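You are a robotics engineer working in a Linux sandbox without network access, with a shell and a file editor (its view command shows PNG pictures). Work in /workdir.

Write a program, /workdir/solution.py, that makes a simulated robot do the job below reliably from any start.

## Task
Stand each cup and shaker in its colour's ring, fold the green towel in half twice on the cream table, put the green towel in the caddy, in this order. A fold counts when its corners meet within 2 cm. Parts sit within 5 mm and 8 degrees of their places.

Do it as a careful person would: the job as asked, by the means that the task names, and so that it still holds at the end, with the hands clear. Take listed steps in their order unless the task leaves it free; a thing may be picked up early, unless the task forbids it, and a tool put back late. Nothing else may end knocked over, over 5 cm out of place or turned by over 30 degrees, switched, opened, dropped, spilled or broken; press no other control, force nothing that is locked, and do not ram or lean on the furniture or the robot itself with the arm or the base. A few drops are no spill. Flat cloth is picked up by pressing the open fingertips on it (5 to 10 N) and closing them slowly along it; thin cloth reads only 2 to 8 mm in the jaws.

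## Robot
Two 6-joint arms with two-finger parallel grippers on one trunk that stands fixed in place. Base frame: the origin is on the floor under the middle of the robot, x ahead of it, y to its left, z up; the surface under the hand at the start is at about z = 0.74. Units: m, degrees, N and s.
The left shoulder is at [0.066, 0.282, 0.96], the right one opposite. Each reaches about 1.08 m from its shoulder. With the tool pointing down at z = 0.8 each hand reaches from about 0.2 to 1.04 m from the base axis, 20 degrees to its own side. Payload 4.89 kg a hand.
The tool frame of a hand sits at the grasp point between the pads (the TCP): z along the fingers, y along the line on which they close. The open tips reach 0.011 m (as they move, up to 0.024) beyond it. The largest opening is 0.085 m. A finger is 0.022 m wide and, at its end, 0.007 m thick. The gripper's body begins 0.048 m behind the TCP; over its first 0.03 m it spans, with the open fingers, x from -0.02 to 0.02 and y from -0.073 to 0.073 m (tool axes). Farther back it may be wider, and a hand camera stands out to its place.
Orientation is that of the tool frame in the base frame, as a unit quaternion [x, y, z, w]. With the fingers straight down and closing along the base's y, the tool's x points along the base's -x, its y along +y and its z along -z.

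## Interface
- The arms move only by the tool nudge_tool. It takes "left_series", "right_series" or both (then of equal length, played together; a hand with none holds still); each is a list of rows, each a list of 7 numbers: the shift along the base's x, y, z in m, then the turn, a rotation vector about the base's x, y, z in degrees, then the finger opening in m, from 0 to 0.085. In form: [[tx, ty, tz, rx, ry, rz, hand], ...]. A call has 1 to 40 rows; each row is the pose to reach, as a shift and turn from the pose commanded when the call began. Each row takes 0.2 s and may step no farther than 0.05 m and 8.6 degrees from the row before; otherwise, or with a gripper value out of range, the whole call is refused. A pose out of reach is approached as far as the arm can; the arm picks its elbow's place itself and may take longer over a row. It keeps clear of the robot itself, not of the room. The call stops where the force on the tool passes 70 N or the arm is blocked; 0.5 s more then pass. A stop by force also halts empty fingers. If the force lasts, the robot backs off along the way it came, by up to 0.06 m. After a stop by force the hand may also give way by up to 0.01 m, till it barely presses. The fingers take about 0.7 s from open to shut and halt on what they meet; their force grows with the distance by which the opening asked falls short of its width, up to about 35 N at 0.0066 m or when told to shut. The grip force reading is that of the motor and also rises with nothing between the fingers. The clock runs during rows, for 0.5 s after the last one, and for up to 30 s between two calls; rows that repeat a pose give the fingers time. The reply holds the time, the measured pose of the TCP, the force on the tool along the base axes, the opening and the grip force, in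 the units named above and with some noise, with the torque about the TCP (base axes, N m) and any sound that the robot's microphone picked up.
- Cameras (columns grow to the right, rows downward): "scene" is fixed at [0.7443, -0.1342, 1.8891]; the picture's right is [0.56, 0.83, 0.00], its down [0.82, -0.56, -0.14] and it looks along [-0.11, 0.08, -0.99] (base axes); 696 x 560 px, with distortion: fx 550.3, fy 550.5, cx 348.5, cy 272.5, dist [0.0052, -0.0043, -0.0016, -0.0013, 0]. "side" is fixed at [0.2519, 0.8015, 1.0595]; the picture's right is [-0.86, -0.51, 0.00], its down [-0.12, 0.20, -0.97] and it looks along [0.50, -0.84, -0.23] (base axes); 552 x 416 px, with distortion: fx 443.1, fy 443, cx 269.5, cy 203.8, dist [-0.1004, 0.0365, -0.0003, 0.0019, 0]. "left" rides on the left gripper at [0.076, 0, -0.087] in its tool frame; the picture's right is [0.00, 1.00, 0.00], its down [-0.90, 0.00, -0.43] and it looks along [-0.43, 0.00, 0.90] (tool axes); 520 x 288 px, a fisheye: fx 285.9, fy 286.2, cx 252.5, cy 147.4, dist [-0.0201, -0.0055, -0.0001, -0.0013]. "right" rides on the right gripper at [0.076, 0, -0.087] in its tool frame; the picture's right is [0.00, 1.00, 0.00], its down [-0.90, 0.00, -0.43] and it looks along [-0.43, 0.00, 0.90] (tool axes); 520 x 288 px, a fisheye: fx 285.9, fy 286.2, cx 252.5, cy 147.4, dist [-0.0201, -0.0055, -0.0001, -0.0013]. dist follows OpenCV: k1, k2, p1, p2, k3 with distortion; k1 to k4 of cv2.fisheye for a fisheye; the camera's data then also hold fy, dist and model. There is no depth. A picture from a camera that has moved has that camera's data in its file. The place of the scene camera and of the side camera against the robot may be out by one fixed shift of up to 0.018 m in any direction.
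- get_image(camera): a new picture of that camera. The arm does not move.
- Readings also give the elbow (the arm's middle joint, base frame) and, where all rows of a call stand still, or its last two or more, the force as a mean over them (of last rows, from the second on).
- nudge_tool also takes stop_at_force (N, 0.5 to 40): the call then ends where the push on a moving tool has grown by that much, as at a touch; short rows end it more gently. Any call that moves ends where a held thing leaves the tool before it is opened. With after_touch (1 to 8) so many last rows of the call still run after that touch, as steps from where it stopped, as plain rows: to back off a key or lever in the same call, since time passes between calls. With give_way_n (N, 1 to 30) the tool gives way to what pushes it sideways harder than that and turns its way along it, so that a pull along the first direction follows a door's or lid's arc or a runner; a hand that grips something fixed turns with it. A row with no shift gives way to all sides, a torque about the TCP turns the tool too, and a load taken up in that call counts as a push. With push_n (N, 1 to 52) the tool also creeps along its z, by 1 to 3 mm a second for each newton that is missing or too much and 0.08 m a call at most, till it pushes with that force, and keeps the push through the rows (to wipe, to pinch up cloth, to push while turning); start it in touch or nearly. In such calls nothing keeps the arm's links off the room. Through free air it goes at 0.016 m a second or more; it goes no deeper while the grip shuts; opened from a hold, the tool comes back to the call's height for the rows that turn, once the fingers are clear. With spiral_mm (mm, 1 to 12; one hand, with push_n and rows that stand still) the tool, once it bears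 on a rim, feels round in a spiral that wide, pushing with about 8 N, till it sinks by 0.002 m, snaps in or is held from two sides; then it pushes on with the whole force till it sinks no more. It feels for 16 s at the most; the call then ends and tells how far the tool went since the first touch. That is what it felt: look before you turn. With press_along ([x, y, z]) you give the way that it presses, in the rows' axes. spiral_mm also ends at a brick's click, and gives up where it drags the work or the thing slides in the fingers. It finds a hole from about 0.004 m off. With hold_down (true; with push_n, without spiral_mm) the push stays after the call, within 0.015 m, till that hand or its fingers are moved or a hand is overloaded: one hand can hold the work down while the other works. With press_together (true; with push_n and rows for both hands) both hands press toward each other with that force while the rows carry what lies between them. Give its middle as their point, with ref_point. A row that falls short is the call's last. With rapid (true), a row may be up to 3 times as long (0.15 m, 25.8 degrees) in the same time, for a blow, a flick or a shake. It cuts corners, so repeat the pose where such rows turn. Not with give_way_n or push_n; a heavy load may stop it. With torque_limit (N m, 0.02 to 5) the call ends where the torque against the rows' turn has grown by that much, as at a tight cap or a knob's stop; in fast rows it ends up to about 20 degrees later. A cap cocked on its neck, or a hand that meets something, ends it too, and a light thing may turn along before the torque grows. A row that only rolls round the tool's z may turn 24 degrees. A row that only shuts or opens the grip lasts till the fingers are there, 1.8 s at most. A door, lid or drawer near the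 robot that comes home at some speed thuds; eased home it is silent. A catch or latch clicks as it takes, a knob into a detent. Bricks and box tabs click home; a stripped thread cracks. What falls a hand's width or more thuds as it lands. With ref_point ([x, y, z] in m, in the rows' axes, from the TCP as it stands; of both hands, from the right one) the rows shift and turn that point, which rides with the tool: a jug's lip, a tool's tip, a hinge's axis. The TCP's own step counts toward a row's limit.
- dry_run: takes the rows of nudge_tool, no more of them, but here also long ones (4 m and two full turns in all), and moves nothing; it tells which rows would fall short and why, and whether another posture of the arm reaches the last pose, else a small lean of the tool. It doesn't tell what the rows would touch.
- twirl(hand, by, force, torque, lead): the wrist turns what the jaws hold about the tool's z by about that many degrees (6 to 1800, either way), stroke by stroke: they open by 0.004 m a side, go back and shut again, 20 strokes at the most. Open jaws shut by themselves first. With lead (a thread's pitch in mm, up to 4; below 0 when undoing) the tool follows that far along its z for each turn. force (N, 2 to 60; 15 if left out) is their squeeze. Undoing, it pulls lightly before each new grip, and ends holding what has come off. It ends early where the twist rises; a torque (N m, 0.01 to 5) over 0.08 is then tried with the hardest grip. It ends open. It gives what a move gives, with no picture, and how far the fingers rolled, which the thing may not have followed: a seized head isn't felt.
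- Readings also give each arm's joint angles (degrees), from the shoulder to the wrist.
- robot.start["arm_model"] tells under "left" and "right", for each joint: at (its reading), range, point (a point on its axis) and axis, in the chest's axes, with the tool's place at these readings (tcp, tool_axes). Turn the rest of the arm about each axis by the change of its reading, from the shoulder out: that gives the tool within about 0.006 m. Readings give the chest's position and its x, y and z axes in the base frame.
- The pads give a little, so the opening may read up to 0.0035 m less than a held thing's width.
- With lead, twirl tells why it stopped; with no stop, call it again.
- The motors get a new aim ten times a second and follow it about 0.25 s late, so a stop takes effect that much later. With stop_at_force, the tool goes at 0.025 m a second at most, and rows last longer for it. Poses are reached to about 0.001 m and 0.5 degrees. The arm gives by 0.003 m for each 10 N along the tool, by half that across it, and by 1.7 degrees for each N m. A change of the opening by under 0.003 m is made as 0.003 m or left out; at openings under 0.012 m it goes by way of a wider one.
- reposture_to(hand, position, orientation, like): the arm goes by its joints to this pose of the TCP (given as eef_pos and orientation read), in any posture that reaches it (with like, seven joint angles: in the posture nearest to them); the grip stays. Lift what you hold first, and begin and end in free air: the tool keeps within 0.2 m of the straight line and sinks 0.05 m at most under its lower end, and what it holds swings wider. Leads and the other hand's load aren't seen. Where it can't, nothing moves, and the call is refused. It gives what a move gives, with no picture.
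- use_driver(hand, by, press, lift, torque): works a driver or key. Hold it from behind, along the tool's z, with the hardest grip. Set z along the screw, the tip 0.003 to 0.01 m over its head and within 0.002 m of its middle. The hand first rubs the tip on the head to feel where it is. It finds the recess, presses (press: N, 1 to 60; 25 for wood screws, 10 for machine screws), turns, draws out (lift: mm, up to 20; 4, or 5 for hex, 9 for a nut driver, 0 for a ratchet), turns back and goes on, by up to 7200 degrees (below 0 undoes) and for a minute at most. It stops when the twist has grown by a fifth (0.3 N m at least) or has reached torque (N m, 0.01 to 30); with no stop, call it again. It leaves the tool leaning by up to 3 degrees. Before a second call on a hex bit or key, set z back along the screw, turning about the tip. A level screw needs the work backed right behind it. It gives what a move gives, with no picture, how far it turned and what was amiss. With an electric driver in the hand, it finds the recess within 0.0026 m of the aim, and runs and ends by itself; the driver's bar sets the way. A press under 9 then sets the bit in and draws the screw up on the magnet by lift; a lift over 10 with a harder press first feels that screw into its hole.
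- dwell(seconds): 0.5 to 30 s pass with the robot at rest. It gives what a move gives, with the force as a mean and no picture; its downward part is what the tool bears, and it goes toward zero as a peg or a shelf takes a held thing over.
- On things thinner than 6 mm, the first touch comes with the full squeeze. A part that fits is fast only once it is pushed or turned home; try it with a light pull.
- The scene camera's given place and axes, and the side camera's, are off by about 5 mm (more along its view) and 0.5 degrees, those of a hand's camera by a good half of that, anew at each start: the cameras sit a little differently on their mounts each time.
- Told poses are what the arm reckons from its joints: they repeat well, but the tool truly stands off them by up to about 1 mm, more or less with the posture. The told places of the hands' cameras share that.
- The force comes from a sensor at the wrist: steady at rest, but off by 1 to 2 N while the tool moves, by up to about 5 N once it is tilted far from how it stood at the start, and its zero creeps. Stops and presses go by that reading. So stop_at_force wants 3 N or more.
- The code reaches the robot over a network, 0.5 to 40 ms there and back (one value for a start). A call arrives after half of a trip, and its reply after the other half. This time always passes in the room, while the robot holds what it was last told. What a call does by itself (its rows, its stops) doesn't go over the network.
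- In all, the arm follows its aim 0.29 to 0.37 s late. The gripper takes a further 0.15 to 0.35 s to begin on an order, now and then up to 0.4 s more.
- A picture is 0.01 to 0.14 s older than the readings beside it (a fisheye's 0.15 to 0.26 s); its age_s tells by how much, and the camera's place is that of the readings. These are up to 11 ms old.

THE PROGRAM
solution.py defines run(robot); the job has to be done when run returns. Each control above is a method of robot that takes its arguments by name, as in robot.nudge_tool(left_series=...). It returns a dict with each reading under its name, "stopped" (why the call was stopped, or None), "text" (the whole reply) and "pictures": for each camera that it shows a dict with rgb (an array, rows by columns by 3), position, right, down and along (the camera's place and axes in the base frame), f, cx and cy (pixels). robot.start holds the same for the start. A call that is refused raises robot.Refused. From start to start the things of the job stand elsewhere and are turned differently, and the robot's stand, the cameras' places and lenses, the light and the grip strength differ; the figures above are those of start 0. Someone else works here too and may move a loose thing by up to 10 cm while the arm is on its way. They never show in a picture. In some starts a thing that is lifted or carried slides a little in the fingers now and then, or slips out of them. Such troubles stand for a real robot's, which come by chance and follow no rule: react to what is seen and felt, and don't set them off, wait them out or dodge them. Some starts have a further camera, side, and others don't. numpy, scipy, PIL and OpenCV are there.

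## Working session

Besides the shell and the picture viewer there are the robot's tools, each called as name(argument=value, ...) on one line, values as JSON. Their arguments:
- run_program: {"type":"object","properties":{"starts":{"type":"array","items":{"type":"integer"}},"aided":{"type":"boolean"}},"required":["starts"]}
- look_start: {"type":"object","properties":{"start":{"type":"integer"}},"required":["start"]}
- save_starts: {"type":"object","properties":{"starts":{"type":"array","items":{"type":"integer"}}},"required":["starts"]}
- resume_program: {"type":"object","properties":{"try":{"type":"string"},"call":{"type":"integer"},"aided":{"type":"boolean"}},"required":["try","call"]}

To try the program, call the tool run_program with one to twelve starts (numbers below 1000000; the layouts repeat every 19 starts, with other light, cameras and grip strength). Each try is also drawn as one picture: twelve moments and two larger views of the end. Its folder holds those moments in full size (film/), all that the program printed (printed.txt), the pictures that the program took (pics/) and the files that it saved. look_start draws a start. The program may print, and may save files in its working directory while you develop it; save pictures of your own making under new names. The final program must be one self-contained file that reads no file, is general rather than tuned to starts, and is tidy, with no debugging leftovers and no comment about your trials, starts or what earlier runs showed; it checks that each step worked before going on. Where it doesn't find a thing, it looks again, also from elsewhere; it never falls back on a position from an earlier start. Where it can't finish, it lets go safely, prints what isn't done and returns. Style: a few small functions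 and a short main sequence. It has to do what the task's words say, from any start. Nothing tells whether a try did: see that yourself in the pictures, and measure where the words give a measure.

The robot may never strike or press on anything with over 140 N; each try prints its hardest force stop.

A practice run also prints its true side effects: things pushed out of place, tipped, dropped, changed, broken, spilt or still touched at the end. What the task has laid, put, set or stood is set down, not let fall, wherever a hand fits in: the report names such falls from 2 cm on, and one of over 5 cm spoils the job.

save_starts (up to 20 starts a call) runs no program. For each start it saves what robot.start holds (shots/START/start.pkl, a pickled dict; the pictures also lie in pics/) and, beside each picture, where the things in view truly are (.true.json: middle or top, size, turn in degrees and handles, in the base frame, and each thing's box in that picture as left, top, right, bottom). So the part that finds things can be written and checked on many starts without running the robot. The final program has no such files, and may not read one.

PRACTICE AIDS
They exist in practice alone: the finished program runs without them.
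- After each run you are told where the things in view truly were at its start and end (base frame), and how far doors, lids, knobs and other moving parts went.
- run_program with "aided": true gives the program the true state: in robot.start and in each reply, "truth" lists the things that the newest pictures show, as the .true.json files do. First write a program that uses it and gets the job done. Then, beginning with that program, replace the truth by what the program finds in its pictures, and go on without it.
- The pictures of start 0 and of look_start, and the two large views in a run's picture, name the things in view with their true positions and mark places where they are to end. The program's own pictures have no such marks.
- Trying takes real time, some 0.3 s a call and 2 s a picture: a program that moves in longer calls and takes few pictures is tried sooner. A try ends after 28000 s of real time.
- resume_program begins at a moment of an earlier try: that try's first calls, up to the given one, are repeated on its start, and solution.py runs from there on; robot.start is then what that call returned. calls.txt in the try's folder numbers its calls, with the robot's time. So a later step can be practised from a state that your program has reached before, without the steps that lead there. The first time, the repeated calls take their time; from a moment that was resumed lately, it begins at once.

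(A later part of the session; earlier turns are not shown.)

View /workdir/v/o.png

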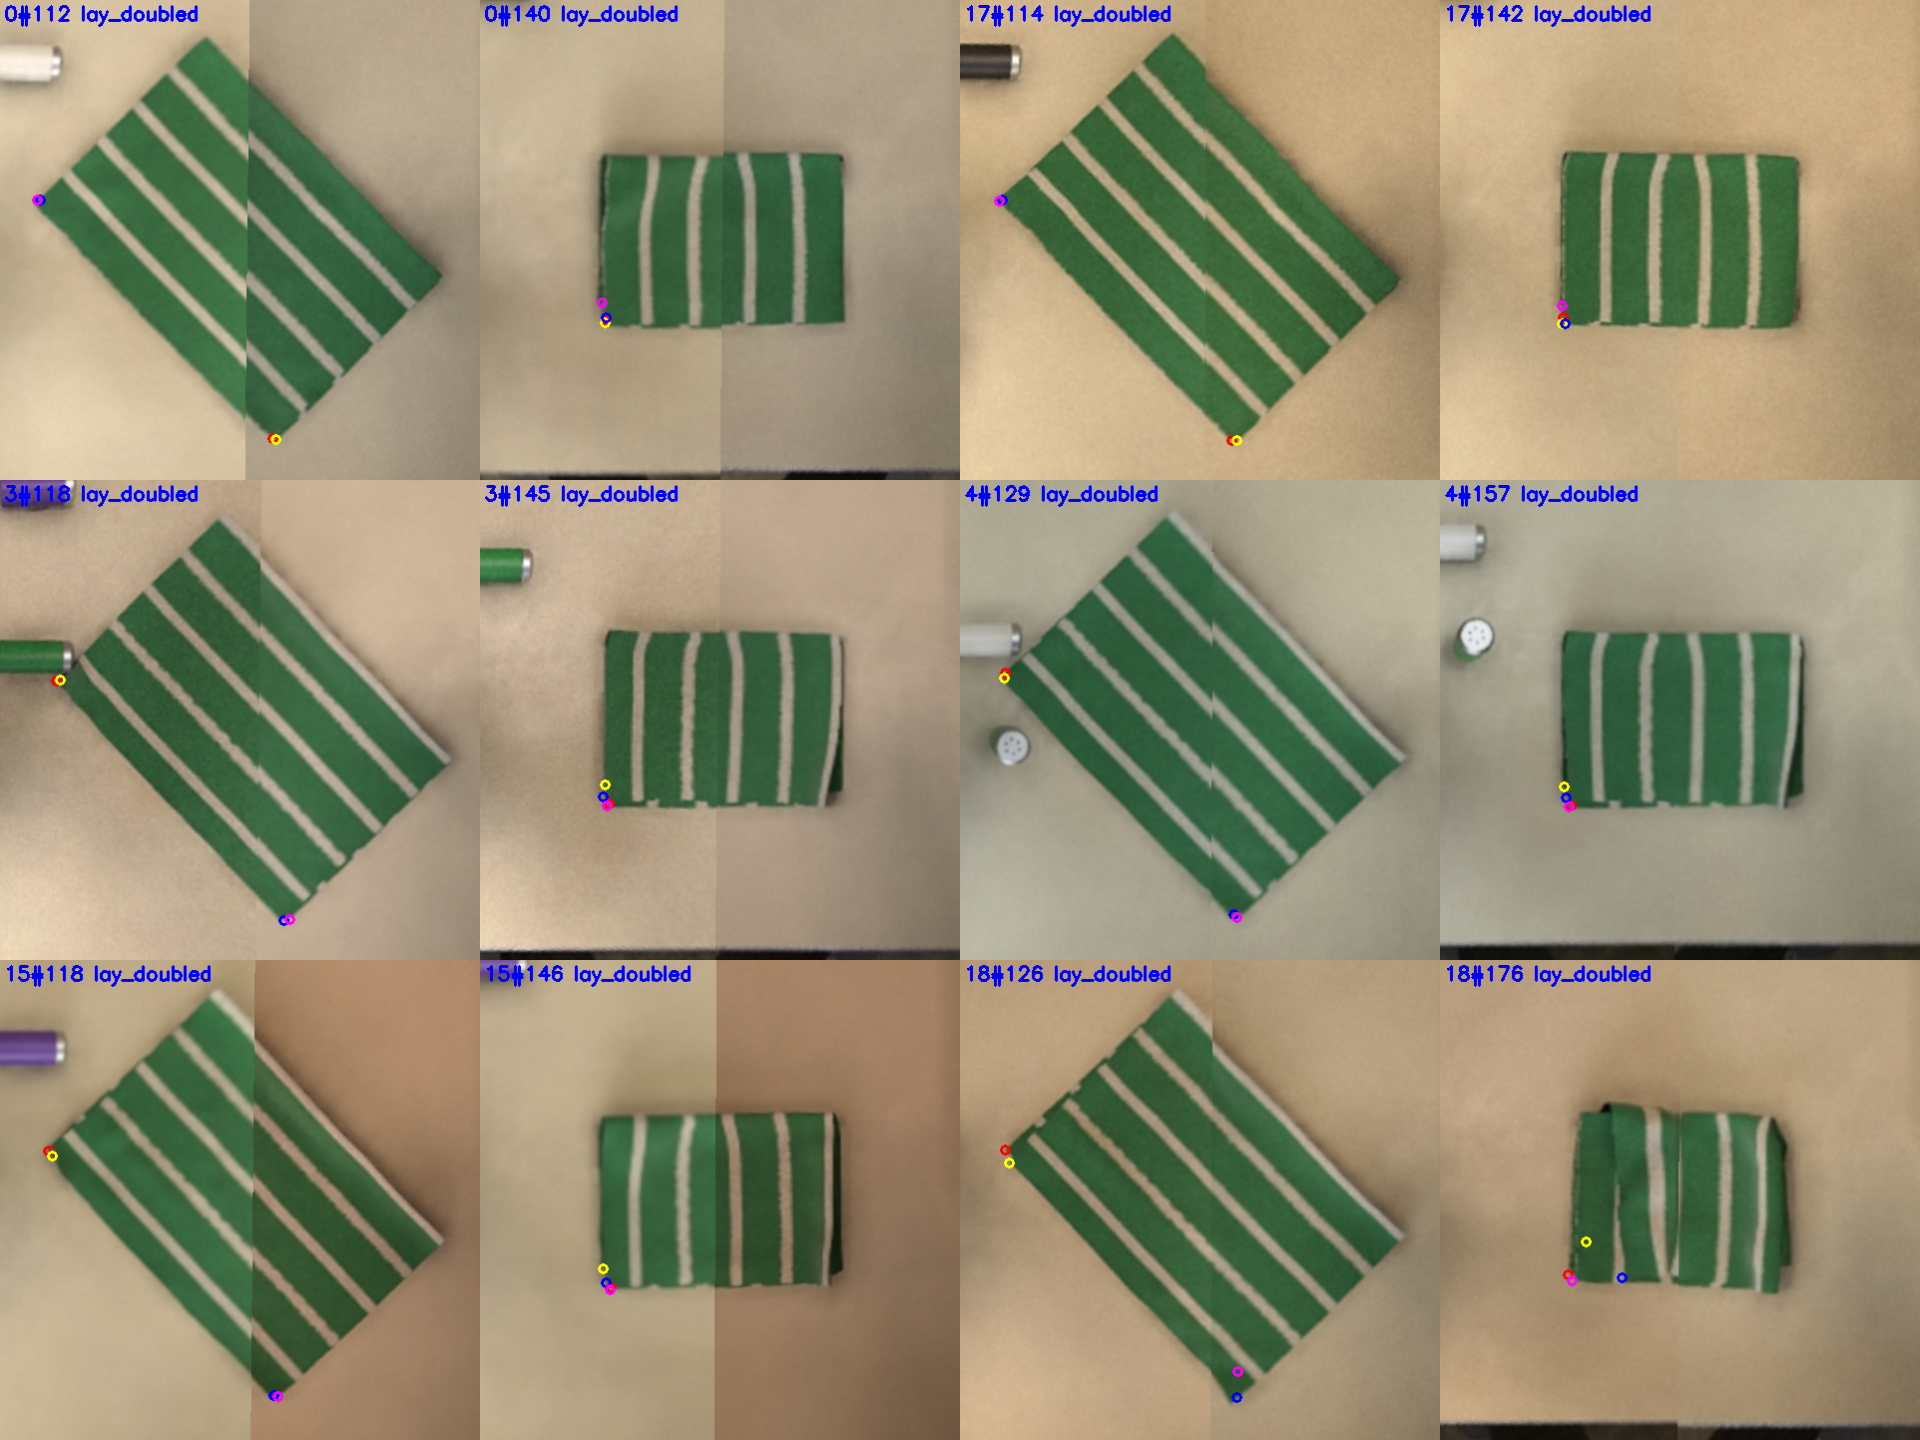

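```bash
cd /workdir && cat src/core.py src/vision.py
```

```text
"""Stands the cups and shakers in their rings, folds the towel twice and lays it in the caddy."""
from collections import Counter
from copy import copy
from dataclasses import dataclass, replace

import cv2
import numpy as np
from scipy import ndimage
from scipy.optimize import linear_sum_assignment
from scipy.spatial import cKDTree
from scipy.spatial.transform import Rotation as Rot

HANDS = ("left", "right")
SIDE = {"left": 1.0, "right": -1.0}
OTHER = {"left": "right", "right": "left"}
UP = np.array([0.0, 0.0, 1.0])
TABLE_Z = 0.74
TABLE_HALF = np.array([0.4, 0.6])
FULL_OPEN = 0.085


class Failed(Exception):
    """A step did not work and cannot be repaired."""


class Mishap(Exception):
    """A step did not work and can be begun again."""


def norm(v):
    return np.linalg.norm(v, axis=-1)


def unit(v):
    v = np.asarray(v, float)
    return v / np.maximum(norm(v), 1e-12)[..., None]


def dot(a, b):
    return (a * b).sum(axis=-1)


def heading(degrees):
    return np.stack([np.cos(np.radians(degrees)), np.sin(np.radians(degrees))], axis=-1)


def bearing(v):
    return np.degrees(np.arctan2(np.asarray(v)[..., 1], np.asarray(v)[..., 0]))


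def wrap(degrees, period=360.0):
    return (degrees + period / 2) % period - period / 2


def across(v):
    return np.stack([-v[..., 1], v[..., 0]], axis=-1)


def turned(xy, degrees):
    xy, (c, s) = np.asarray(xy, float), heading(degrees)
    return c * xy + s * across(xy)


def at_height(xy, z):
    xy = np.asarray(xy, float)[..., :2]
    return np.concatenate([xy, np.broadcast_to(z, xy.shape[:-1])[..., None]], axis=-1)


# ---------------------------------------------------------------- arms
# A pose is [x, y, z, lean_x, lean_y, yaw, opening]: the tool hangs straight down, is turned by
# yaw about the vertical, and then its wrist leans toward (lean_x, lean_y) by that many degrees.

DOWN = Rot.from_quat([0, 1, 0, 0])


def pose(xy, z, yaw=0.0, opening=FULL_OPEN, lean=(0.0, 0.0)):
    return np.array([xy[0], xy[1], z, lean[0], lean[1], yaw, opening], float)


def leaning(lean):
    return Rot.from_rotvec(at_height(across(lean), 0.0), degrees=True)


def rotation(q):
    return leaning(q[..., 3:5]) * Rot.from_rotvec(q[..., 5:6] * UP, degrees=True) * DOWN


def pose_of(position, turn, opening, near_yaw=0.0):
    back = -turn.apply(UP)
    lean = unit(back[..., :2]) * np.degrees(np.arccos(np.clip(back[..., 2:], -1, 1)))
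    yaw = near_yaw + wrap(bearing((leaning(-lean) * turn).apply([-1, 0, 0])) - near_yaw)
    return np.concatenate([position, lean, np.stack(np.broadcast_arrays(yaw, opening), axis=-1)], axis=-1)


def shifted(q, by):
    q = q.copy()
    q[..., :np.shape(by)[-1]] += by
    return q


def raised(q, by):
    return shifted(q, np.multiply.outer(by, UP))


def opened(q, opening):
    q = q.copy()
    q[..., 6] = opening
    return q


def tip_reach(opening):
    """How far the fingertips stand beyond the TCP."""
    return np.sqrt(0.0575 ** 2 - (opening / 2 - 0.0055) ** 2) - 0.033


class Rig:
    """Moves both arms through lists of poses and keeps track of where they were sent."""

    def __init__(self, robot):
        self.robot = robot
        self.reply = robot.start
        self.at = {h: pose((0, 0), 0, opening=min(robot.start[h + "_width"], FULL_OPEN)) for h in HANDS}
        self.at = {h: self.measured(h) for h in HANDS}

    def measured(self, hand):
        turn = Rot.from_quat(self.reply[hand + "_orientation"])
        return pose_of(self.reply[hand + "_eef_pos"], turn, self.at[hand][6], self.at[hand][5])

    def width(self, hand):
        return self.reply[hand + "_width"]

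    def force(self, hand):
        return np.array(self.reply.get(hand + "_mean force", self.reply[hand + "_force"]))

    def move(self, paths, step=0.048, hold=0, **options):
        """Plays {hand: [poses]} together; returns why it ended early, or None."""
        hands = list(paths)
        last, rows = np.array([self.at[h] for h in hands]), []
        for i in range(max(len(path) for path in paths.values())):
            goal = np.array([paths[h][min(i, len(paths[h]) - 1)] for h in hands])
            d = goal - last
            n = max(norm(d[:, :3]).max() / step, np.hypot(norm(d[:, 3:5]), 1.3 * d[:, 5]).max() / 8.3, 1)
            n = int(np.ceil(n - 1e-6))
            rows += [last + d * k / n for k in range(1, n + 1)]
            last = goal
        rows += rows[-1:] * hold
        while rows:
            swing = [abs(row - rows[0])[:, 3:6].sum(axis=1).max() for row in rows[:40]]
            count = next((i for i, s in enumerate(swing) if s > 160), len(swing))
            stop = self.play(hands, np.array(rows[:count]), options)
            if stop:
                return stop
            rows = rows[count:]
        return None

    def play(self, hands, rows, options):
        series = {}
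        for i, h in enumerate(hands):
            turns = (rotation(rows[:, i]) * rotation(self.at[h]).inv()).as_rotvec(degrees=True)
            series[h + "_series"] = np.column_stack(
                [rows[:, i, :3] - self.at[h][:3], turns, np.clip(rows[:, i, 6], 0, FULL_OPEN)]).tolist()
        try:
            self.reply = self.robot.nudge_tool(**series, **options)
        except self.robot.Refused as refusal:
            return f"refused: {refusal}"
        stop = self.reply["stopped"]
        for i, h in enumerate(hands):
            self.at[h] = rows[np.argmin(norm(rows[:, i, :3] - self.reply[h + "_eef_pos"])) if stop else -1, i].copy()
            self.at[h][6] = rows[-1, i, 6]
            real = self.measured(h)
            off = norm(real[:3] - self.at[h][:3])
            if off > 0.008 or (rotation(real) * rotation(self.at[h]).inv()).magnitude() > 0.07:
                stop = stop or "fell short"
            if stop or (off > 0.0007 and norm(self.force(h)) < 3):
                self.at[h] = real
        return stop

    def go(self, hand, *path, **options):
        return self.move({hand: path}, **options)

    def grip(self, hands, opening):
        self.move({h: [opened(self.at[h], opening)] for h in hands})

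    def pictures(self, *cameras):
        self.reply = self.robot.dwell(seconds=0.5)
        return [self.robot.get_image(camera=camera)["pictures"][camera] for camera in cameras]


def hand_spheres(opening):
    """Spheres (x, y, z, radius in the tool frame) that enclose fingers, palm, camera and wrist."""
    half, tip = opening / 2, tip_reach(opening)
    finger = [(x, half + r, tip - back, r) for x in (-0.007, 0.007)
              for back, r in ((0.004, 0.004), (0.016, 0.005), (0.03, 0.007))]
    finger += [(0, half + 0.013, tip - 0.046, 0.015), (0, 0.03 + 0.55 * half, -0.068, 0.021)]
    body = [(0, 0, -0.09, 0.04), (0, 0, -0.14, 0.042), (0, 0, -0.19, 0.046), (0, 0, -0.255, 0.06),
            (0.082, 0, -0.1, 0.027), (0.05, 0, -0.12, 0.025)]
    return np.array(finger + [(x, -y, z, r) for x, y, z, r in finger] + body)


def shoulder(hand):
    return np.array([0.06, SIDE[hand] * 0.42, 0.96])


def arm_shape(hand, poses):
    """For each pose: the spheres of hand and wrist, their radii, the reach left and the last joint's angle."""
    axes = rotation(poses).as_matrix()
    wrist = poses[:, :3] - 0.242 * axes[:, :, 2]
    out = (wrist - shoulder(hand))[:, :2]
    swing = bearing(out) + SIDE[hand] * np.degrees(np.arcsin(np.minimum(0.134 / norm(out), 1)))
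    lateral = at_height(across(heading(swing)), 0.0)
    ahead = unit(np.cross(axes[:, :, 2], lateral))
    knee = wrist - 0.1 * ahead
    forearm = knee + SIDE[hand] * 0.127 * lateral
    local = hand_spheres(poses[0, 6])
    centres = np.concatenate([poses[:, None, :3] + np.einsum("nij,kj->nki", axes, local[:, :3]),
                              np.stack([knee, forearm, forearm + SIDE[hand] * 0.02 * lateral], axis=1)], axis=1)
    roll = np.degrees(np.arccos(np.clip(-dot(axes[:, :, 0], ahead), -1, 1)))
    return (centres, np.append(local[:, 3], [0.06, 0.06, 0.05]), 0.817 - norm(forearm - shoulder(hand)),
            np.maximum(roll, abs(poses[:, 5] - swing)))


IMPOSSIBLE = 10.0


def risk(hand, poses, table, clouds=()):
    """A cost for each pose: 0 with room to spare all round, IMPOSSIBLE or more where it cannot be taken."""
    centres, radii, reach, roll = arm_shape(hand, poses)
    x, y, z = np.moveaxis(centres - at_height(table, TABLE_Z), -1, 0)
    walls = (np.minimum(TABLE_HALF[0] - x, y + TABLE_HALF[1]) - radii).min(axis=1)
    floor = (z - radii - 0.08 * (y > TABLE_HALF[1])).min(axis=1)
    margins = [(walls - 0.005) / 0.06, floor / 0.004, (reach - 0.004) / 0.035, (0.655 - reach) / 0.025, (168 - roll) / 20]
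    for tree, wanted in clouds:
        margins.append((tree.query(centres, distance_upper_bound=0.1)[0] - radii).min(axis=1) / wanted)
    lack = np.clip(1 - np.array(margins), 0, 5)
    return (lack ** 2).sum(axis=0) + IMPOSSIBLE * (lack > 1).any(axis=0)


def facing(hand, xy):
    """The yaw at which the last joint of that arm is in the middle of its range."""
    out = np.asarray(xy)[..., :2] - shoulder(hand)[:2]
    return bearing(out) + SIDE[hand] * np.degrees(np.arcsin(np.minimum(0.134 / norm(out), 1)))


# ---------------------------------------------------------------- cameras

def project(picture, points):
    """Pixels (column, row) of points in the base frame; far outside the picture if behind it."""
    d = np.asarray(points, float) - picture["position"]
    x, y, z = (d @ np.asarray(picture[axis], float) for axis in ("right", "down", "along"))
    k = [*picture.get("dist", ()), 0, 0, 0, 0, 0]
    if picture.get("model") == "fisheye":
        r = np.maximum(np.hypot(x, y), 1e-9)
        t = np.arctan2(r, z)
        s = t * (1 + t**2 * (k[0] + t**2 * (k[1] + t**2 * (k[2] + t**2 * k[3])))) / r
        u, v, seen = x * s, y * s, t < 1.3
    else:
        x, y = x / np.maximum(z, 1e-6), y / np.maximum(z, 1e-6)
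        r2 = np.minimum(x * x + y * y, 2.0)
        s = 1 + r2 * (k[0] + r2 * (k[1] + r2 * k[4]))
        u = x * s + 2 * k[2] * x * y + k[3] * (r2 + 2 * x * x)
        v = y * s + k[2] * (r2 + 2 * y * y) + 2 * k[3] * x * y
        seen = r2 < 2.0
    pixels = np.stack([picture["cx"] + picture["f"] * u,
                       picture["cy"] + picture.get("fy", picture["f"]) * v], axis=-1)
    return np.where(seen[..., None], pixels, -1e4)


def sample(image, pixels, outside=0):
    """The image's values at these pixels."""
    flat = np.asarray(pixels, np.float32).reshape(-1, 2)
    padded = np.zeros((-(-len(flat) // 1024) * 1024, 2), np.float32)
    padded[:len(flat)] = flat
    out = cv2.remap(image, padded.reshape(-1, 1024, 2), None, cv2.INTER_LINEAR,
                    borderMode=cv2.BORDER_CONSTANT, borderValue=(outside,) * 4)
    return out.reshape(len(padded), -1)[:len(flat)].reshape(np.shape(pixels)[:-1] + image.shape[2:])


class Grid:
    """A level raster over the table; its rows run along x and its columns along y."""

    def __init__(self, centre, half, cell):
        self.cell = cell
        count = np.round(2 * np.broadcast_to(half, 2) / cell).astype(int) + 1
        self.origin = np.asarray(centre, float)[:2] - (count - 1) * cell / 2
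        self.xy = self.origin + np.moveaxis(np.indices(count), 0, -1) * cell

    def view(self, picture, image, z, outside=0):
        return sample(image, project(picture, at_height(self.xy, z)), outside)

    def read(self, raster, xy, outside=0):
        return sample(raster.astype(np.float32), ((np.asarray(xy) - self.origin) / self.cell)[..., ::-1], outside)


def log_colour(rgb):
    """Red against green, blue against green and lightness, as logarithms."""
    r, g, b = np.moveaxis(np.log(np.asarray(rgb, np.float32) + 4), -1, 0)
    return np.stack([r - g, b - g, (r + g + b) / 3], axis=-1)


def ramp(x, zero, one):
    return np.clip((x - zero) / (one - zero), 0, 1)


def table_colours(pictures, table):
    """How the bare cream table looks to each camera; it serves as the white balance."""
    grid = Grid(table, TABLE_HALF - 0.03, 0.008)

    def usual(camera, where):
        rgb = grid.view(pictures[camera], pictures[camera]["rgb"], TABLE_Z)
        seen = log_colour(rgb[where & (rgb.min(axis=-1) > 45) & (rgb.max(axis=-1) < 254)])
        if len(seen) < 20:
            return np.array([0.11, -0.2, 5.4])
        few = seen[::len(seen) // 300 + 1]
        alike = norm((few[:, None] - few) * (1, 1, 0.15)) < 0.05
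        return np.median(few[alike[np.argmax(alike.sum(axis=1))]], axis=0)

    above = log_colour(grid.view(pictures["scene"], pictures["scene"]["rgb"], TABLE_Z))
    bare = ndimage.binary_erosion(norm((above - usual("scene", True)) * (1, 1, 0.15)) < 0.12, iterations=2)
    return {camera: usual(camera, bare) for camera in ("scene", *HANDS)}


CREAM = np.array([0.05, -0.12, 0.0])
WOOD = np.array([0.16, -0.27])
HUES = {"red": (-3, 12, 0.25), "orange": (-40, 19, 0.4), "yellow": (-77, 12, 0.4),
        "green": (-140, 26, 0.3), "blue": (132, 28, 0.2), "purple": (76, 30, 0.14)}


class View:
    """A picture with its colours balanced, its edges marked and the robot's fingers blanked out."""

    def __init__(self, picture, white, hands=()):
        self.picture = picture
        rgb = picture["rgb"].astype(np.float32)
        self.colour = (log_colour(cv2.GaussianBlur(rgb, (0, 0), 0.8)) - white + CREAM).astype(np.float32)
        self.clear = np.ones(rgb.shape[:2], np.float32)
        self.clear = self.without([block for q in hands for block in finger_blocks(q)]).clear
        smooth = cv2.GaussianBlur(rgb, (0, 0), 0.9)
        dx, dy = (cv2.Sobel(smooth, -1, *order) / 8 for order in ((1, 0), (0, 1)))
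        power = dot(dx, dx) + dot(dy, dy)
        scale = np.sqrt(power + 1e-6) * (2 * cv2.GaussianBlur(np.sqrt(power), (0, 0), 3) + 3)
        self.edges = np.dstack([dot(dx, dx) - dot(dy, dy), 2 * dot(dx, dy)]) * (self.clear / scale)[..., None]
        self.soft_edges = 2 * cv2.GaussianBlur(self.edges, (0, 0), 2.0)
        self.likenesses = {}

    def without(self, blocks):
        """The view with these convex blocks of points blanked out."""
        view = copy(self)
        view.clear, view.likenesses = self.clear.copy(), {}
        for block in blocks:
            pixels = project(self.picture, block)
            if (pixels[:, 0] > -1e3).sum() > 2:
                outline = cv2.convexHull(np.round(pixels[pixels[:, 0] > -1e3]).astype(np.int32))
                cv2.fillConvexPoly(view.clear, outline, 0)
                cv2.polylines(view.clear, [outline], True, 0, 4)
        return view

    def likeness(self, name):
        """From 0 to 1, how much each pixel has the named colour."""
        if name not in self.likenesses:
            strength, light = norm(self.colour[..., :2]), self.colour[..., 2]
            greener, bluer = (dot(self.colour[..., :2] - CREAM[:2], heading(a)) for a in (-158, 112))
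            if name == "white":
                like = ramp(norm(self.colour[..., :2] - CREAM[:2] / 2), 0.28, 0.14) * ramp(light, -1.4, -0.9)
            elif name == "outlined":
                edges = self.edges * (ramp(norm(self.edges), 0.2, 0.35) * self.clear)[..., None]
                like = cv2.GaussianBlur(norm(edges), (0, 0), 14) - norm(cv2.GaussianBlur(edges, (0, 0), 14))
            elif name == "paint":
                like = cv2.GaussianBlur(ramp(norm(self.colour[..., :2] - WOOD), 0.1, 0.35), (0, 0), 1.5)
            elif name == "wood":
                like = ramp(norm(self.colour[..., :2] - WOOD), 0.16, 0.08)
            elif name == "board":
                like = ramp(greener, 0.1, 0.2) * ramp(bluer, 0.09, 0.13) * ramp(bluer, 0.3, 0.24)
            elif name == "towel":
                like = ramp(greener, 0.1, 0.3) * ramp(bluer, 0.13, 0.08) * ramp(bluer, -0.3, -0.2)
            elif name == "black":
                like = ramp(strength, 0.32, 0.2) * ramp(light, -0.7, -1.1)
            else:
                hue, spread, least = HUES[name]
                like = ramp(abs(wrap(bearing(self.colour) - hue)), 1.5 * spread, 0.7 * spread)
                like *= ramp(strength, least, least + 0.16)
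            self.likenesses[name] = like.astype(np.float32)
        return self.likenesses[name]


def finger_blocks(q):
    """Corner points of convex blocks that cover both fingers of a hand."""
    half, tip = q[6] / 2, tip_reach(q[6])
    sections = [(0.012, half, half + 0.009, tip + 0.001), (0.012, half, half + 0.016, tip - 0.036),
                (0.017, half - 0.002, half + 0.028, tip - 0.044), (0.021, 0.0, 0.075, -0.08)]
    return [q[:3] + rotation(q).apply([(sx * x, side * y, z) for x, *ys, z in pair for y in ys for sx in (-1, 1)])
            for side in (-1, 1) for pair in zip(sections, sections[1:])]


def normals_of(curves):
    """Unit normals of curves of pixels that run along the second last axis."""
    return across(unit(np.gradient(curves, axis=-2)))


def edge_strength(view, pixels, normals, soft=False):
    x, y = normals[..., 0], normals[..., 1]
    return dot(sample(view.soft_edges if soft else view.edges, pixels), np.stack([x * x - y * y, 2 * x * y], axis=-1))


def align(outlines, views, spread, reaches, strength=edge_strength):
    """Fits a model to the edges in the views, from its parameters at zero, which may vary by about spread.

    outlines(parameters, view) gives curves of pixels and which of their points can be seen.
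    Returns the parameters and the share of those points that lie on an edge.
    """
    x, spread = np.zeros(len(spread)), np.asarray(spread, float)
    for reach in reaches:
        found, steps = [], np.arange(-reach, reach + 0.1, 0.25)
        for view in views:
            curves, shown = outlines(x * spread, view)
            shown = shown & (sample(view.clear, curves) > 0.9)
            points, normals = curves[shown], normals_of(curves)[shown]
            if shown.any():
                profile = strength(view, points[:, None] + steps[:, None] * normals[:, None], normals[:, None])
                peak = np.argmax(profile * (1 - 0.4 * (steps / reach) ** 2), axis=1)
                near = np.maximum(profile, 0) ** 4 * (abs(steps - steps[peak, None]) < 1.1) + 1e-12
                offset = (near @ steps) / near.sum(axis=1)
                weight = ramp(profile.max(axis=1), 0.12, 0.4)
                found.append((view, shown, points + offset[:, None] * normals, normals, weight))
        if not found:
            return x * spread, 0.0

        def misses(x):
            return np.concatenate([dot(outlines(x * spread, view)[0][shown] - points, normals)
                                   for view, shown, points, normals, _ in found])

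        weights = np.concatenate([f[-1] for f in found])
        slopes = np.column_stack([misses(x + 0.01 * e) - misses(x) for e in np.eye(len(x))]) / 0.01
        miss, change = misses(x), np.zeros(len(x))
        for soft in reach * np.array([1.0, 0.6, 0.4, 0.3, 0.3]):
            w = 0.5 * weights / (1 + ((miss + slopes @ change) / soft) ** 2)
            change = -np.linalg.solve(slopes.T @ (w[:, None] * slopes) + np.eye(len(x)), slopes.T @ (w * miss) + x)
        x = x + change
    return x * spread, float(np.mean(weights * (abs(misses(x)) < 1.3)))


AXES = ("right", "down", "along")


def mounted(picture, q, mount):
    """The picture with its camera placed by the hand's pose and the mount (place and axes in the tool frame)."""
    place, *axes = rotation(q).apply(mount)
    return dict(picture, position=q[:3] + place, **dict(zip(AXES, axes)))


def find_mount(pictures, poses):
    """How a hand's camera truly sits, from where its pictures show the open pads."""
    told = rotation(poses[0]).inv().apply([pictures[0]["position"] - poses[0][:3], *(pictures[0][a] for a in AXES)])
    half, tip = FULL_OPEN / 2, tip_reach(FULL_OPEN) - 0.0007
    corners = np.array([(-0.0102, half + 0.0003, tip - 0.03), (-0.0102, half, tip),
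                        (0.0102, half, tip), (0.0102, half + 0.007, tip)])
    pad = np.linspace(corners[:-1], corners[1:], 18, axis=1)[:, 2:-2]
    pads = DOWN.apply(np.concatenate([pad, pad * (1, -1, 1)]).reshape(-1, 3)).reshape(6, -1, 3)

    def mount(x):
        return np.vstack([told[0] + x[:3], Rot.from_rotvec(x[3:]).apply(told[1:])])

    def outlines(x, view):
        return project(mounted(view.picture, pose((0, 0), 0), mount(x)), pads), np.ones(pads.shape[:2], bool)

    views = [View(picture, np.zeros(3)) for picture in pictures]
    error, quality = max((align(outlines, views, [0.003] * 6, (reach, 0.7 * reach, 6, 4, 2, 2)) for reach in (22, 14, 8)),
                         key=lambda fit: fit[1])
    return mount(error) if quality > 0.7 else told


def find_table(picture):
    """The middle of the table, from the steps in brightness at its four edges."""
    grid = Grid((0.65, 0.0), (0.7, 1.0), 0.004)
    top = grid.view(picture, np.log(picture["rgb"].astype(np.float32).mean(axis=2) + 10), TABLE_Z, np.nan)
    centre = []
    for axis, half in enumerate(TABLE_HALF):
        lines = np.moveaxis(top, axis, 0)
        rise = np.nan_to_num(np.clip(lines[2:] - lines[:-2], -0.2, 0.2)).sum(axis=1)
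        span = round(2 * half / grid.cell)
        centre.append(grid.origin[axis] + (np.argmax(rise[:-span] - rise[span:]) + 1) * grid.cell + half)
    return np.array(centre)
```

```bash
cd /workdir && cat src/pieces.py src/caddy.py src/move.py src/plan.py
```

```text
# ---------------------------------------------------------------- cups and shakers

PROFILES = {"cup": np.array([[-0.035, 0.0272], [0.035, 0.0283]]),
            "shaker": np.array([[-0.036, 0.016], [0.0247, 0.0158], [0.0316, 0.0157], [0.036, 0.0128]])}


@dataclass(frozen=True, eq=False)
class Piece:
    """A cup or shaker with its axis from foot to top; centre and axis may be arrays of guesses."""
    colour: str
    kind: str
    centre: np.ndarray = None
    axis: np.ndarray = None

    @property
    def name(self):
        return f"{self.colour} {self.kind}"

    @property
    def profile(self):
        """Its circles: how far along the axis from the centre, and their radii."""
        return PROFILES[self.kind]

    @property
    def radius(self):
        return self.profile[:, 1].max()

    @property
    def tilt(self):
        return np.degrees(np.arccos(np.clip(self.axis[2], -1, 1)))

    def resting(self, xy, axis=UP, floor=TABLE_Z):
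        """The piece with that axis and its lowest point on the floor."""
        along, radius = self.profile.T
        drop = (norm(axis[..., None, :2]) * radius - axis[..., 2:] * along).max(axis=-1)
        return replace(self, centre=at_height(xy, floor + drop), axis=axis)

    def settled(self):
        """The fitted pose made upright or level, and set on the table, where it nearly is."""
        axis = {0: UP, 6: self.lying(bearing(self.axis)), 12: -UP}.get(round(self.tilt / 15), self.axis)
        floor = self.centre[2] - self.resting(self.centre, axis, 0.0).centre[2]
        return self.resting(self.centre, axis, floor if floor > TABLE_Z + 0.002 else TABLE_Z)

    def lying(self, direction):
        """Its axis when it lies on its side."""
        rise, widening = self.profile[1] - self.profile[0]
        return unit(at_height(heading(direction), widening / rise))

    def frame(self):
        side = unit(np.cross(UP, self.axis) + (0, 1e-6, 0))
        return Rot.from_matrix(np.column_stack([np.cross(side, self.axis), side, self.axis]))

    def moved(self, shift, turn=(0.0, 0.0, 0.0)):
        return replace(self, centre=self.centre + shift, axis=Rot.from_rotvec(turn).apply(self.axis))

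    def cloud(self):
        along, angle = np.meshgrid(np.linspace(*self.profile[[0, -1], 0], 12), np.arange(0, 360, 15))
        rings = np.interp(along, *self.profile.T)[..., None] * heading(angle)
        return self.centre + self.frame().apply(at_height(rings, along).reshape(-1, 3))

    def seen_from(self, view):
        """The camera's height along the axis and distance from it, and the axes toward and across it."""
        to_camera = view.picture["position"] - self.centre
        height = dot(to_camera, self.axis)[..., None]
        out = to_camera - height * self.axis
        return height, norm(out)[..., None] + 1e-6, unit(out), np.cross(self.axis, unit(out))

    def pixels(self, view, local):
        """Pixels of points given as (toward the camera, across, along the axis)."""
        axes = np.stack([*self.seen_from(view)[2:], self.axis], axis=-2)
        return project(view.picture, self.centre[..., None, None, :] + local @ axes[..., None, :, :])

    def outlines(self, view, count=28):
        """Its circles and its two sides as curves of pixels, and which of their points face the camera."""
        height, distance = self.seen_from(view)[:2]
        along, radius = self.profile.T
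        around = heading((np.arange(count) + 0.5) * 360 / count)
        limit = (radius[:-1] + (height - along[:-1]) * np.diff(radius) / np.diff(along)) / distance
        limits = np.concatenate([np.where(height < along[0], -2, 2), limit, np.where(height > along[-1], -2, 2)], axis=-1)
        circles = at_height(radius[:, None, None] * around, along[:, None])
        t = np.linspace(0.05, 0.95, count)
        turn = heading(np.degrees(np.arccos(np.clip(limit[..., :1], -1, 1))) * [-1, 1])[..., None, :]
        sides = at_height(np.interp(t, (0, 1), radius[:2])[:, None] * turn, np.interp(t, (0, 1), along[:2]))
        curves = np.concatenate([np.broadcast_to(circles, sides.shape[:-3] + circles.shape), sides], axis=-3)
        shown = around[:, 0] > np.minimum(limits[..., :-1], limits[..., 1:])[..., None]
        has_sides = np.broadcast_to(abs(limit[..., :1, None]) < 0.8, sides.shape[:-1])
        return self.pixels(view, curves), np.concatenate([shown, has_sides], axis=-2)

    def colour_match(self, views):
        """From 0 to 1, how well the colours inside its outline agree with the views."""
        along, side = np.meshgrid(np.linspace(-0.028, 0.028, 6), np.array([-0.6, 0, 0.6]) * self.profile[0, 1])
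        sums = 0
        for view in views:
            height, distance = (v[..., None] for v in self.seen_from(view)[:2])
            pixels = self.pixels(view, np.stack([0 * along, side, along], axis=-1))
            surface = along + (height - along) * np.minimum(self.radius / distance, 1)
            capped = (surface > self.profile[1, 0]) & (self.kind == "shaker")
            clear, like = sample(view.clear, pixels), sample(view.likeness(self.colour), pixels)
            metal = np.maximum(sample(view.likeness("white"), pixels), 0.6 * (1 - like))
            sums = sums + np.sum([like * clear * ~capped, clear * ~capped, metal * clear * capped, clear * capped], axis=(-1, -2))
        return sums[0] / (sums[1] + 2) * (0.5 + 0.5 * (sums[2] + 1) / (sums[3] + 1))

    def edge_match(self, views, soft=False):
        """About 0 to 1, how well its circles and both its sides follow edges in the views."""
        total = length = 0
        for view in views:
            curves, shown = self.outlines(view, 14 if soft else 28)
            steps = np.gradient(curves, axis=-2)
            weight = shown * sample(view.clear, curves) * np.minimum(norm(steps), 20)
            total = total + (edge_strength(view, curves, across(unit(steps)), soft) * weight).sum(axis=-1)
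            length = length + weight.sum(axis=-1)
        parts = np.maximum(total, 0) / (length + 8)
        return (parts ** 0.5 * length).sum(axis=-1) ** 2 / (length.sum(axis=-1) + 40) ** 2

    def match(self, views, soft=False):
        return self.edge_match(views, soft) * np.sqrt(0.02 + self.colour_match(views))

    def fitted(self, views, shift, turn, reaches=(6, 4, 2, 2)):
        """The piece moved onto the edges in the views, by about these rows of shifts and turns."""
        def place(x):
            return self.moved(x[:len(shift)] @ shift, x[len(shift):] @ turn)
        return place(align(lambda x, view: place(x).outlines(view), views, np.ones(len(shift) + len(turn)), reaches)[0])


PIECES = ([Piece(colour, "cup") for colour in ("red", "yellow", "blue", "orange")]
          + [Piece(colour, "shaker") for colour in ("purple", "green", "black", "white")])


def overhead(grid, views, image, z):
    """The mean over the views of image(view), as seen from above at height z."""
    total, clear = (sum(grid.view(view.picture, f(view), z) for view in views) for f in (image, lambda view: view.clear))
    return total / (clear + 0.1)


def disc(radius):
    return cv2.getStructuringElement(cv2.MORPH_ELLIPSE, (2 * round(radius) + 1,) * 2)


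def towel_mask(grid, views, z):
    """Where the towel is: the largest green patch, with its stripes filled in."""
    green = (overhead(grid, views, lambda view: view.likeness("towel") * view.clear, z) > 0.4).astype(np.uint8)
    labels, count = ndimage.label(cv2.morphologyEx(green, cv2.MORPH_CLOSE, disc(0.012 / grid.cell)))
    areas = np.bincount(labels.ravel(), minlength=2)[1:] * grid.cell ** 2
    return ndimage.binary_fill_holes(labels == np.argmax(areas) + 1) & (areas.max() > 0.008)


def likely_spots(cue, views, grid, area, count):
    """Places within the area where that cue stands out."""
    like = overhead(grid, views, lambda view: view.likeness(cue) * view.clear, TABLE_Z + 0.028)
    blob = (ndimage.gaussian_filter(like, 2.5) - 0.6 * ndimage.gaussian_filter(like, 7)) * area
    peaks = (blob == ndimage.maximum_filter(blob, 7)) & (blob > max(0.004, 0.15 * blob.max()))
    return list(grid.xy[peaks][np.argsort(-blob[peaks])[:count]])


def rough_poses(piece, views, spot):
    """The best few of many standing, leaning and lying poses near that spot, with their scores."""
    axes = np.vstack([UP, unit(at_height(heading(np.arange(0, 360, 45)), 3.7)), piece.lying(np.arange(0, 360, 15))])
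    offsets = Grid((0, 0), 0.021, 0.006).xy.reshape(-1, 2)
    a, o, floor = (v.ravel() for v in np.meshgrid(range(len(axes)), range(len(offsets)), (0.003, 0.028)))
    guess = piece.resting(spot + offsets[o], axes[a], TABLE_Z + floor)
    likely = np.argsort(-guess.colour_match(views) - (a == 0) + 0.1 * (floor > 0.01))[:2400 if piece.colour == "white" else 900]
    guess = replace(guess, centre=guess.centre[likely], axis=guess.axis[likely])
    score = guess.match(views, soft=True)
    for bonus in ((a[likely] == 0), 0, 0):
        i = np.argmax(score + bonus)
        yield score[i], replace(guess, centre=guess.centre[i], axis=guess.axis[i])
        score[(guess.axis @ guess.axis[i] > 0.98) & (norm(guess.centre - guess.centre[i]) < 0.012)] = -1


def refitted(piece, views):
    """The score and pose of the piece moved onto the edges in the views; a leaning one may turn out upright."""
    shifts, turns = 0.005 * np.eye(3), 0.08 * np.eye(3)
    fits = [piece.fitted(views, shifts, turns)]
    if piece.tilt < 25:
        fits.append(replace(piece, axis=UP).fitted(views, shifts, 0 * turns))
    score, best = max(((fit.match(views) * (0.92 if fit.tilt else 1), fit) for fit in fits), key=lambda found: found[0])
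    return score, best.settled()


def find_piece(piece, views, grid, others):
    """The score and pose of the piece's best fit to the views on that grid."""
    views = [view.without([other.cloud() for other in others]) for view in views]
    towel = towel_mask(grid, views, TABLE_Z + 0.015)
    cue = "outlined" if piece.colour == "white" else piece.colour
    spots = likely_spots(cue, views, grid, ~towel, 4) + likely_spots(cue, views, grid, towel, 3)
    spots += likely_spots("outlined", views, grid, ~towel, 8)[4 * (cue == "outlined"):] * (piece.kind == "shaker")

    def ranked(found):
        crowded = any(norm(found[1].centre - other.centre) < 0.028 for other in others)
        on_towel = piece.colour in ("green", "white", "black") and grid.read(towel, found[1].centre[:2]) > 0.5
        return found[0] * (0.0 if crowded else 0.65 if on_towel else 1.0)

    rough = sorted((found for spot in spots for found in rough_poses(piece, views, spot)), key=ranked, reverse=True)
    again = [found for _, guess in rough[:4] for found in rough_poses(piece, views, guess.centre[:2])]
    fits = [refitted(guess, views) for _, guess in rough[:4] + sorted(again, key=ranked, reverse=True)[:5]]
    fits += [refitted(replace(fit, axis=fit.axis * (-1, -1, 1)), views) for _, fit in fits if fit.tilt > 60]
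    return max([(0.0, piece)] + [(ranked(found), found[1]) for found in fits], key=lambda found: found[0])


# ---------------------------------------------------------------- the caddy

CADDY_HALF = np.array([0.18, 0.155])
CADDY_FLOOR, PLATE_Z, CADDY_TOP = 0.746, 0.77, 0.776
COMPARTMENT = np.array([-0.062, 0.0])
RINGS = np.array([(x, y) for x in (0.1398, 0.0757) for y in (0.105, 0.035, -0.035, -0.105)])
RING_KINDS = ["cup"] * 4 + ["shaker"] * 4
RING_INNER, RING_OUTER = np.repeat([0.029, 0.0175], 4), np.repeat([0.0344, 0.0224], 4)


@dataclass(frozen=True, eq=False)
class Caddy:
    """The caddy's place; its own x runs from the compartment to the plate with the rings."""
    centre: np.ndarray
    yaw: float

    def world(self, xy):
        return self.centre + turned(xy, self.yaw)

    def circles(self, radii):
        return at_height(self.world(RINGS[:, None] + radii[:, None, None] * heading(np.arange(0, 361, 10))), PLATE_Z)

    def cloud(self):
        xy = Grid((0, 0), CADDY_HALF, 0.005).xy.reshape(-1, 2)
        wall = (abs(xy) > CADDY_HALF - 0.007).any(axis=1)
        return at_height(self.world(xy), np.where(wall, CADDY_TOP, PLATE_Z))[wall | (xy[:, 0] > 0.048)]

    def fitted(self, views):
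        """The caddy moved onto the rings in the views, and the share of their rims that agree."""
        def place(x):
            return Caddy(self.centre + x[:2], self.yaw + x[2])

        def outlines(x, view, radii):
            curves = project(view.picture, np.concatenate([place(x).circles(r) for r in radii]))
            return curves, np.ones(curves.shape[:2], bool)

        rough = align(lambda x, view: outlines(x, view, [(RING_INNER + RING_OUTER) / 2]), views, (0.004, 0.004, 1.0),
                      (9, 6, 4), lambda view, pixels, _: sample(view.likeness("paint"), pixels))[0]
        fine, agreement = align(lambda x, view: outlines(rough + x, view, [RING_OUTER]), views, (0.002, 0.002, 0.5), (3, 2, 2))
        return place(rough + fine), agreement

    def ring_numbers(self, view):
        """Which ring has the colour of each piece."""
        colours = np.median(sample(view.colour, project(view.picture, self.circles((RING_INNER + RING_OUTER) / 2))), axis=1)
        strength, light = norm(colours[:, :2]), colours[:, 2]
        misfits = [abs(wrap(bearing(colours) - HUES[p.colour][0])) / 90 - strength if p.colour in HUES
                   else strength + (light if p.colour == "black" else -light) for p in PIECES]
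        other_kind = np.array([[p.kind != kind for kind in RING_KINDS] for p in PIECES])
        return dict(zip((p.name for p in PIECES), linear_sum_assignment(np.array(misfits) + 100 * other_kind)[1]))


def find_caddy(views, grid, yaws):
    """The best place on the grid for a wooden box with painted rings."""
    wood = overhead(grid, views, lambda view: view.likeness("wood") * view.clear, PLATE_Z)
    paint = overhead(grid, views, lambda view: view.likeness("paint") * view.clear, PLATE_Z)
    paint = cv2.morphologyEx(paint, cv2.MORPH_TOPHAT, disc(0.036 / grid.cell))
    around, found = Grid((0, 0), 0.28, grid.cell).xy, []
    for yaw in yaws:
        xy = turned(around, -yaw)
        off_ring = abs(norm(xy[:, :, None] - RINGS) - (RING_INNER + RING_OUTER) / 2).min(axis=-1)
        beyond = (abs(xy) - CADDY_HALF).max(axis=-1)
        box, rings = (beyond < 0) - 0.5 * (beyond < 0.03), 8.0 * (off_ring < 0.004)
        score = sum(cv2.filter2D(image, -1, template, borderType=cv2.BORDER_CONSTANT) for image, template in ((wood, box), (paint, rings)))
        found.append((score.max(), Caddy(grid.xy.reshape(-1, 2)[np.argmax(score)], yaw)))
    return max(found, key=lambda f: f[0])[1]


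# ---------------------------------------------------------------- getting about

TRAVEL_Z = 0.905


def over(q):
    return raised(q, np.maximum(TRAVEL_Z - q[..., 2], 0))


def route(start, goal, table):
    """Up, away from the walls, across and down."""
    def inside(q):
        xy = np.minimum(np.maximum(q[:2], table + (-1, 0.19 - TABLE_HALF[1])), table + (TABLE_HALF[0] - 0.17, 1))
        return shifted(q, xy - q[:2])
    if abs(goal[5] - start[5]) < 10 and norm(goal[:2] - start[:2]) < 0.05:
        return [goal]
    return [over(start), inside(over(start)), inside(over(goal)), over(goal), goal]


LEANS = np.array([(0, 0)] + [tilt * heading(a) for tilt in range(5, 70, 5) for a in range(0, 360, 15)])


def eased(hand, q, table, clouds=()):
    """The pose with as much more lean as the arm needs to reach it and to keep off the walls."""
    poses = np.tile(q, (len(LEANS), 1))
    poses[:, 3:5] += LEANS
    return poses[np.argmin(risk(hand, poses, table, clouds) + 0.012 * norm(LEANS) + IMPOSSIBLE * (norm(poses[:, 3:5]) > 66))]


def rest_pose(hand, table):
    return pose((0.42, table[1] + {"left": 0.48, "right": -0.32}[hand]), 1.0)


def view_pose(hand, target, distance, yaw, table):
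    """A safe pose from which the hand's camera has the target in the clear part of its picture."""
    leans = [(0, 0)] + [tilt * heading(a) for tilt in (10, 20, 30, 40) for a in range(0, 360, 30)]
    poses = np.array([pose(target, 0, yaw, FULL_OPEN, lean) for lean in leans])
    poses[:, :3] = target + rotation(poses).apply([0.15 * distance - 0.01, 0, -distance])
    poses[:, 5] = facing(hand, target) + np.clip(wrap(yaw - facing(hand, target)), -145, 145)
    cost = risk(hand, poses, table) + 0.01 * norm(poses[:, 3:5])
    return poses[np.argmin(cost)] if cost.min() < IMPOSSIBLE else None


# ---------------------------------------------------------------- planning grasps

PITCHES = np.arange(-120, 121, 7.5)
SPINS = np.arange(0, 360, 15)


def hover(q):
    """Where the hand waits before a grasp, with the piece in view."""
    return shifted(q, 0.085 * unit(UP - rotation(q).apply(UP)))


def grasps(hand, piece, slack, table, clouds, shunned=()):
    """For each pitch of the tool against the piece's axis: the best pose round that axis and its cost."""
    angles = np.stack(np.meshgrid(SPINS, PITCHES), axis=-1).reshape(-1, 2)
    turns = piece.frame() * Rot.from_euler("ZY", angles, degrees=True) * DOWN
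    width = 2 * piece.radius
    spots = piece.centre + 0.009 * piece.axis - (tip_reach(width) - 0.008) * turns.apply(UP)
    poses = pose_of(spots, turns, min(width + slack, FULL_OPEN), facing(hand, piece.centre))
    cost = np.full(len(poses), 10 * IMPOSSIBLE)
    fit = norm(poses[:, 3:5]) < 61
    q = poses[fit]
    stages = (q, opened(q, width), raised(q, 0.03), (q + hover(q)) / 2, hover(q), over(q), over(hover(q)))
    if fit.any():
        cost[fit] = np.max([risk(hand, stage, table, clouds) for stage in stages], axis=0)
        cost[fit] += (norm(q[:, 3:5]) / 110) ** 2 + (abs(q[:, 5] - facing(hand, piece.centre)) / 500) ** 2
    for failed in shunned:
        cost += 0.3 * (norm(poses[:, :3] - failed[:3]) < 0.02) * ((turns * rotation(failed).inv()).magnitude() < 0.5)
    best = np.arange(len(PITCHES)) * len(SPINS) + cost.reshape(len(PITCHES), -1).argmin(axis=1)
    return poses[best], cost[best]
```

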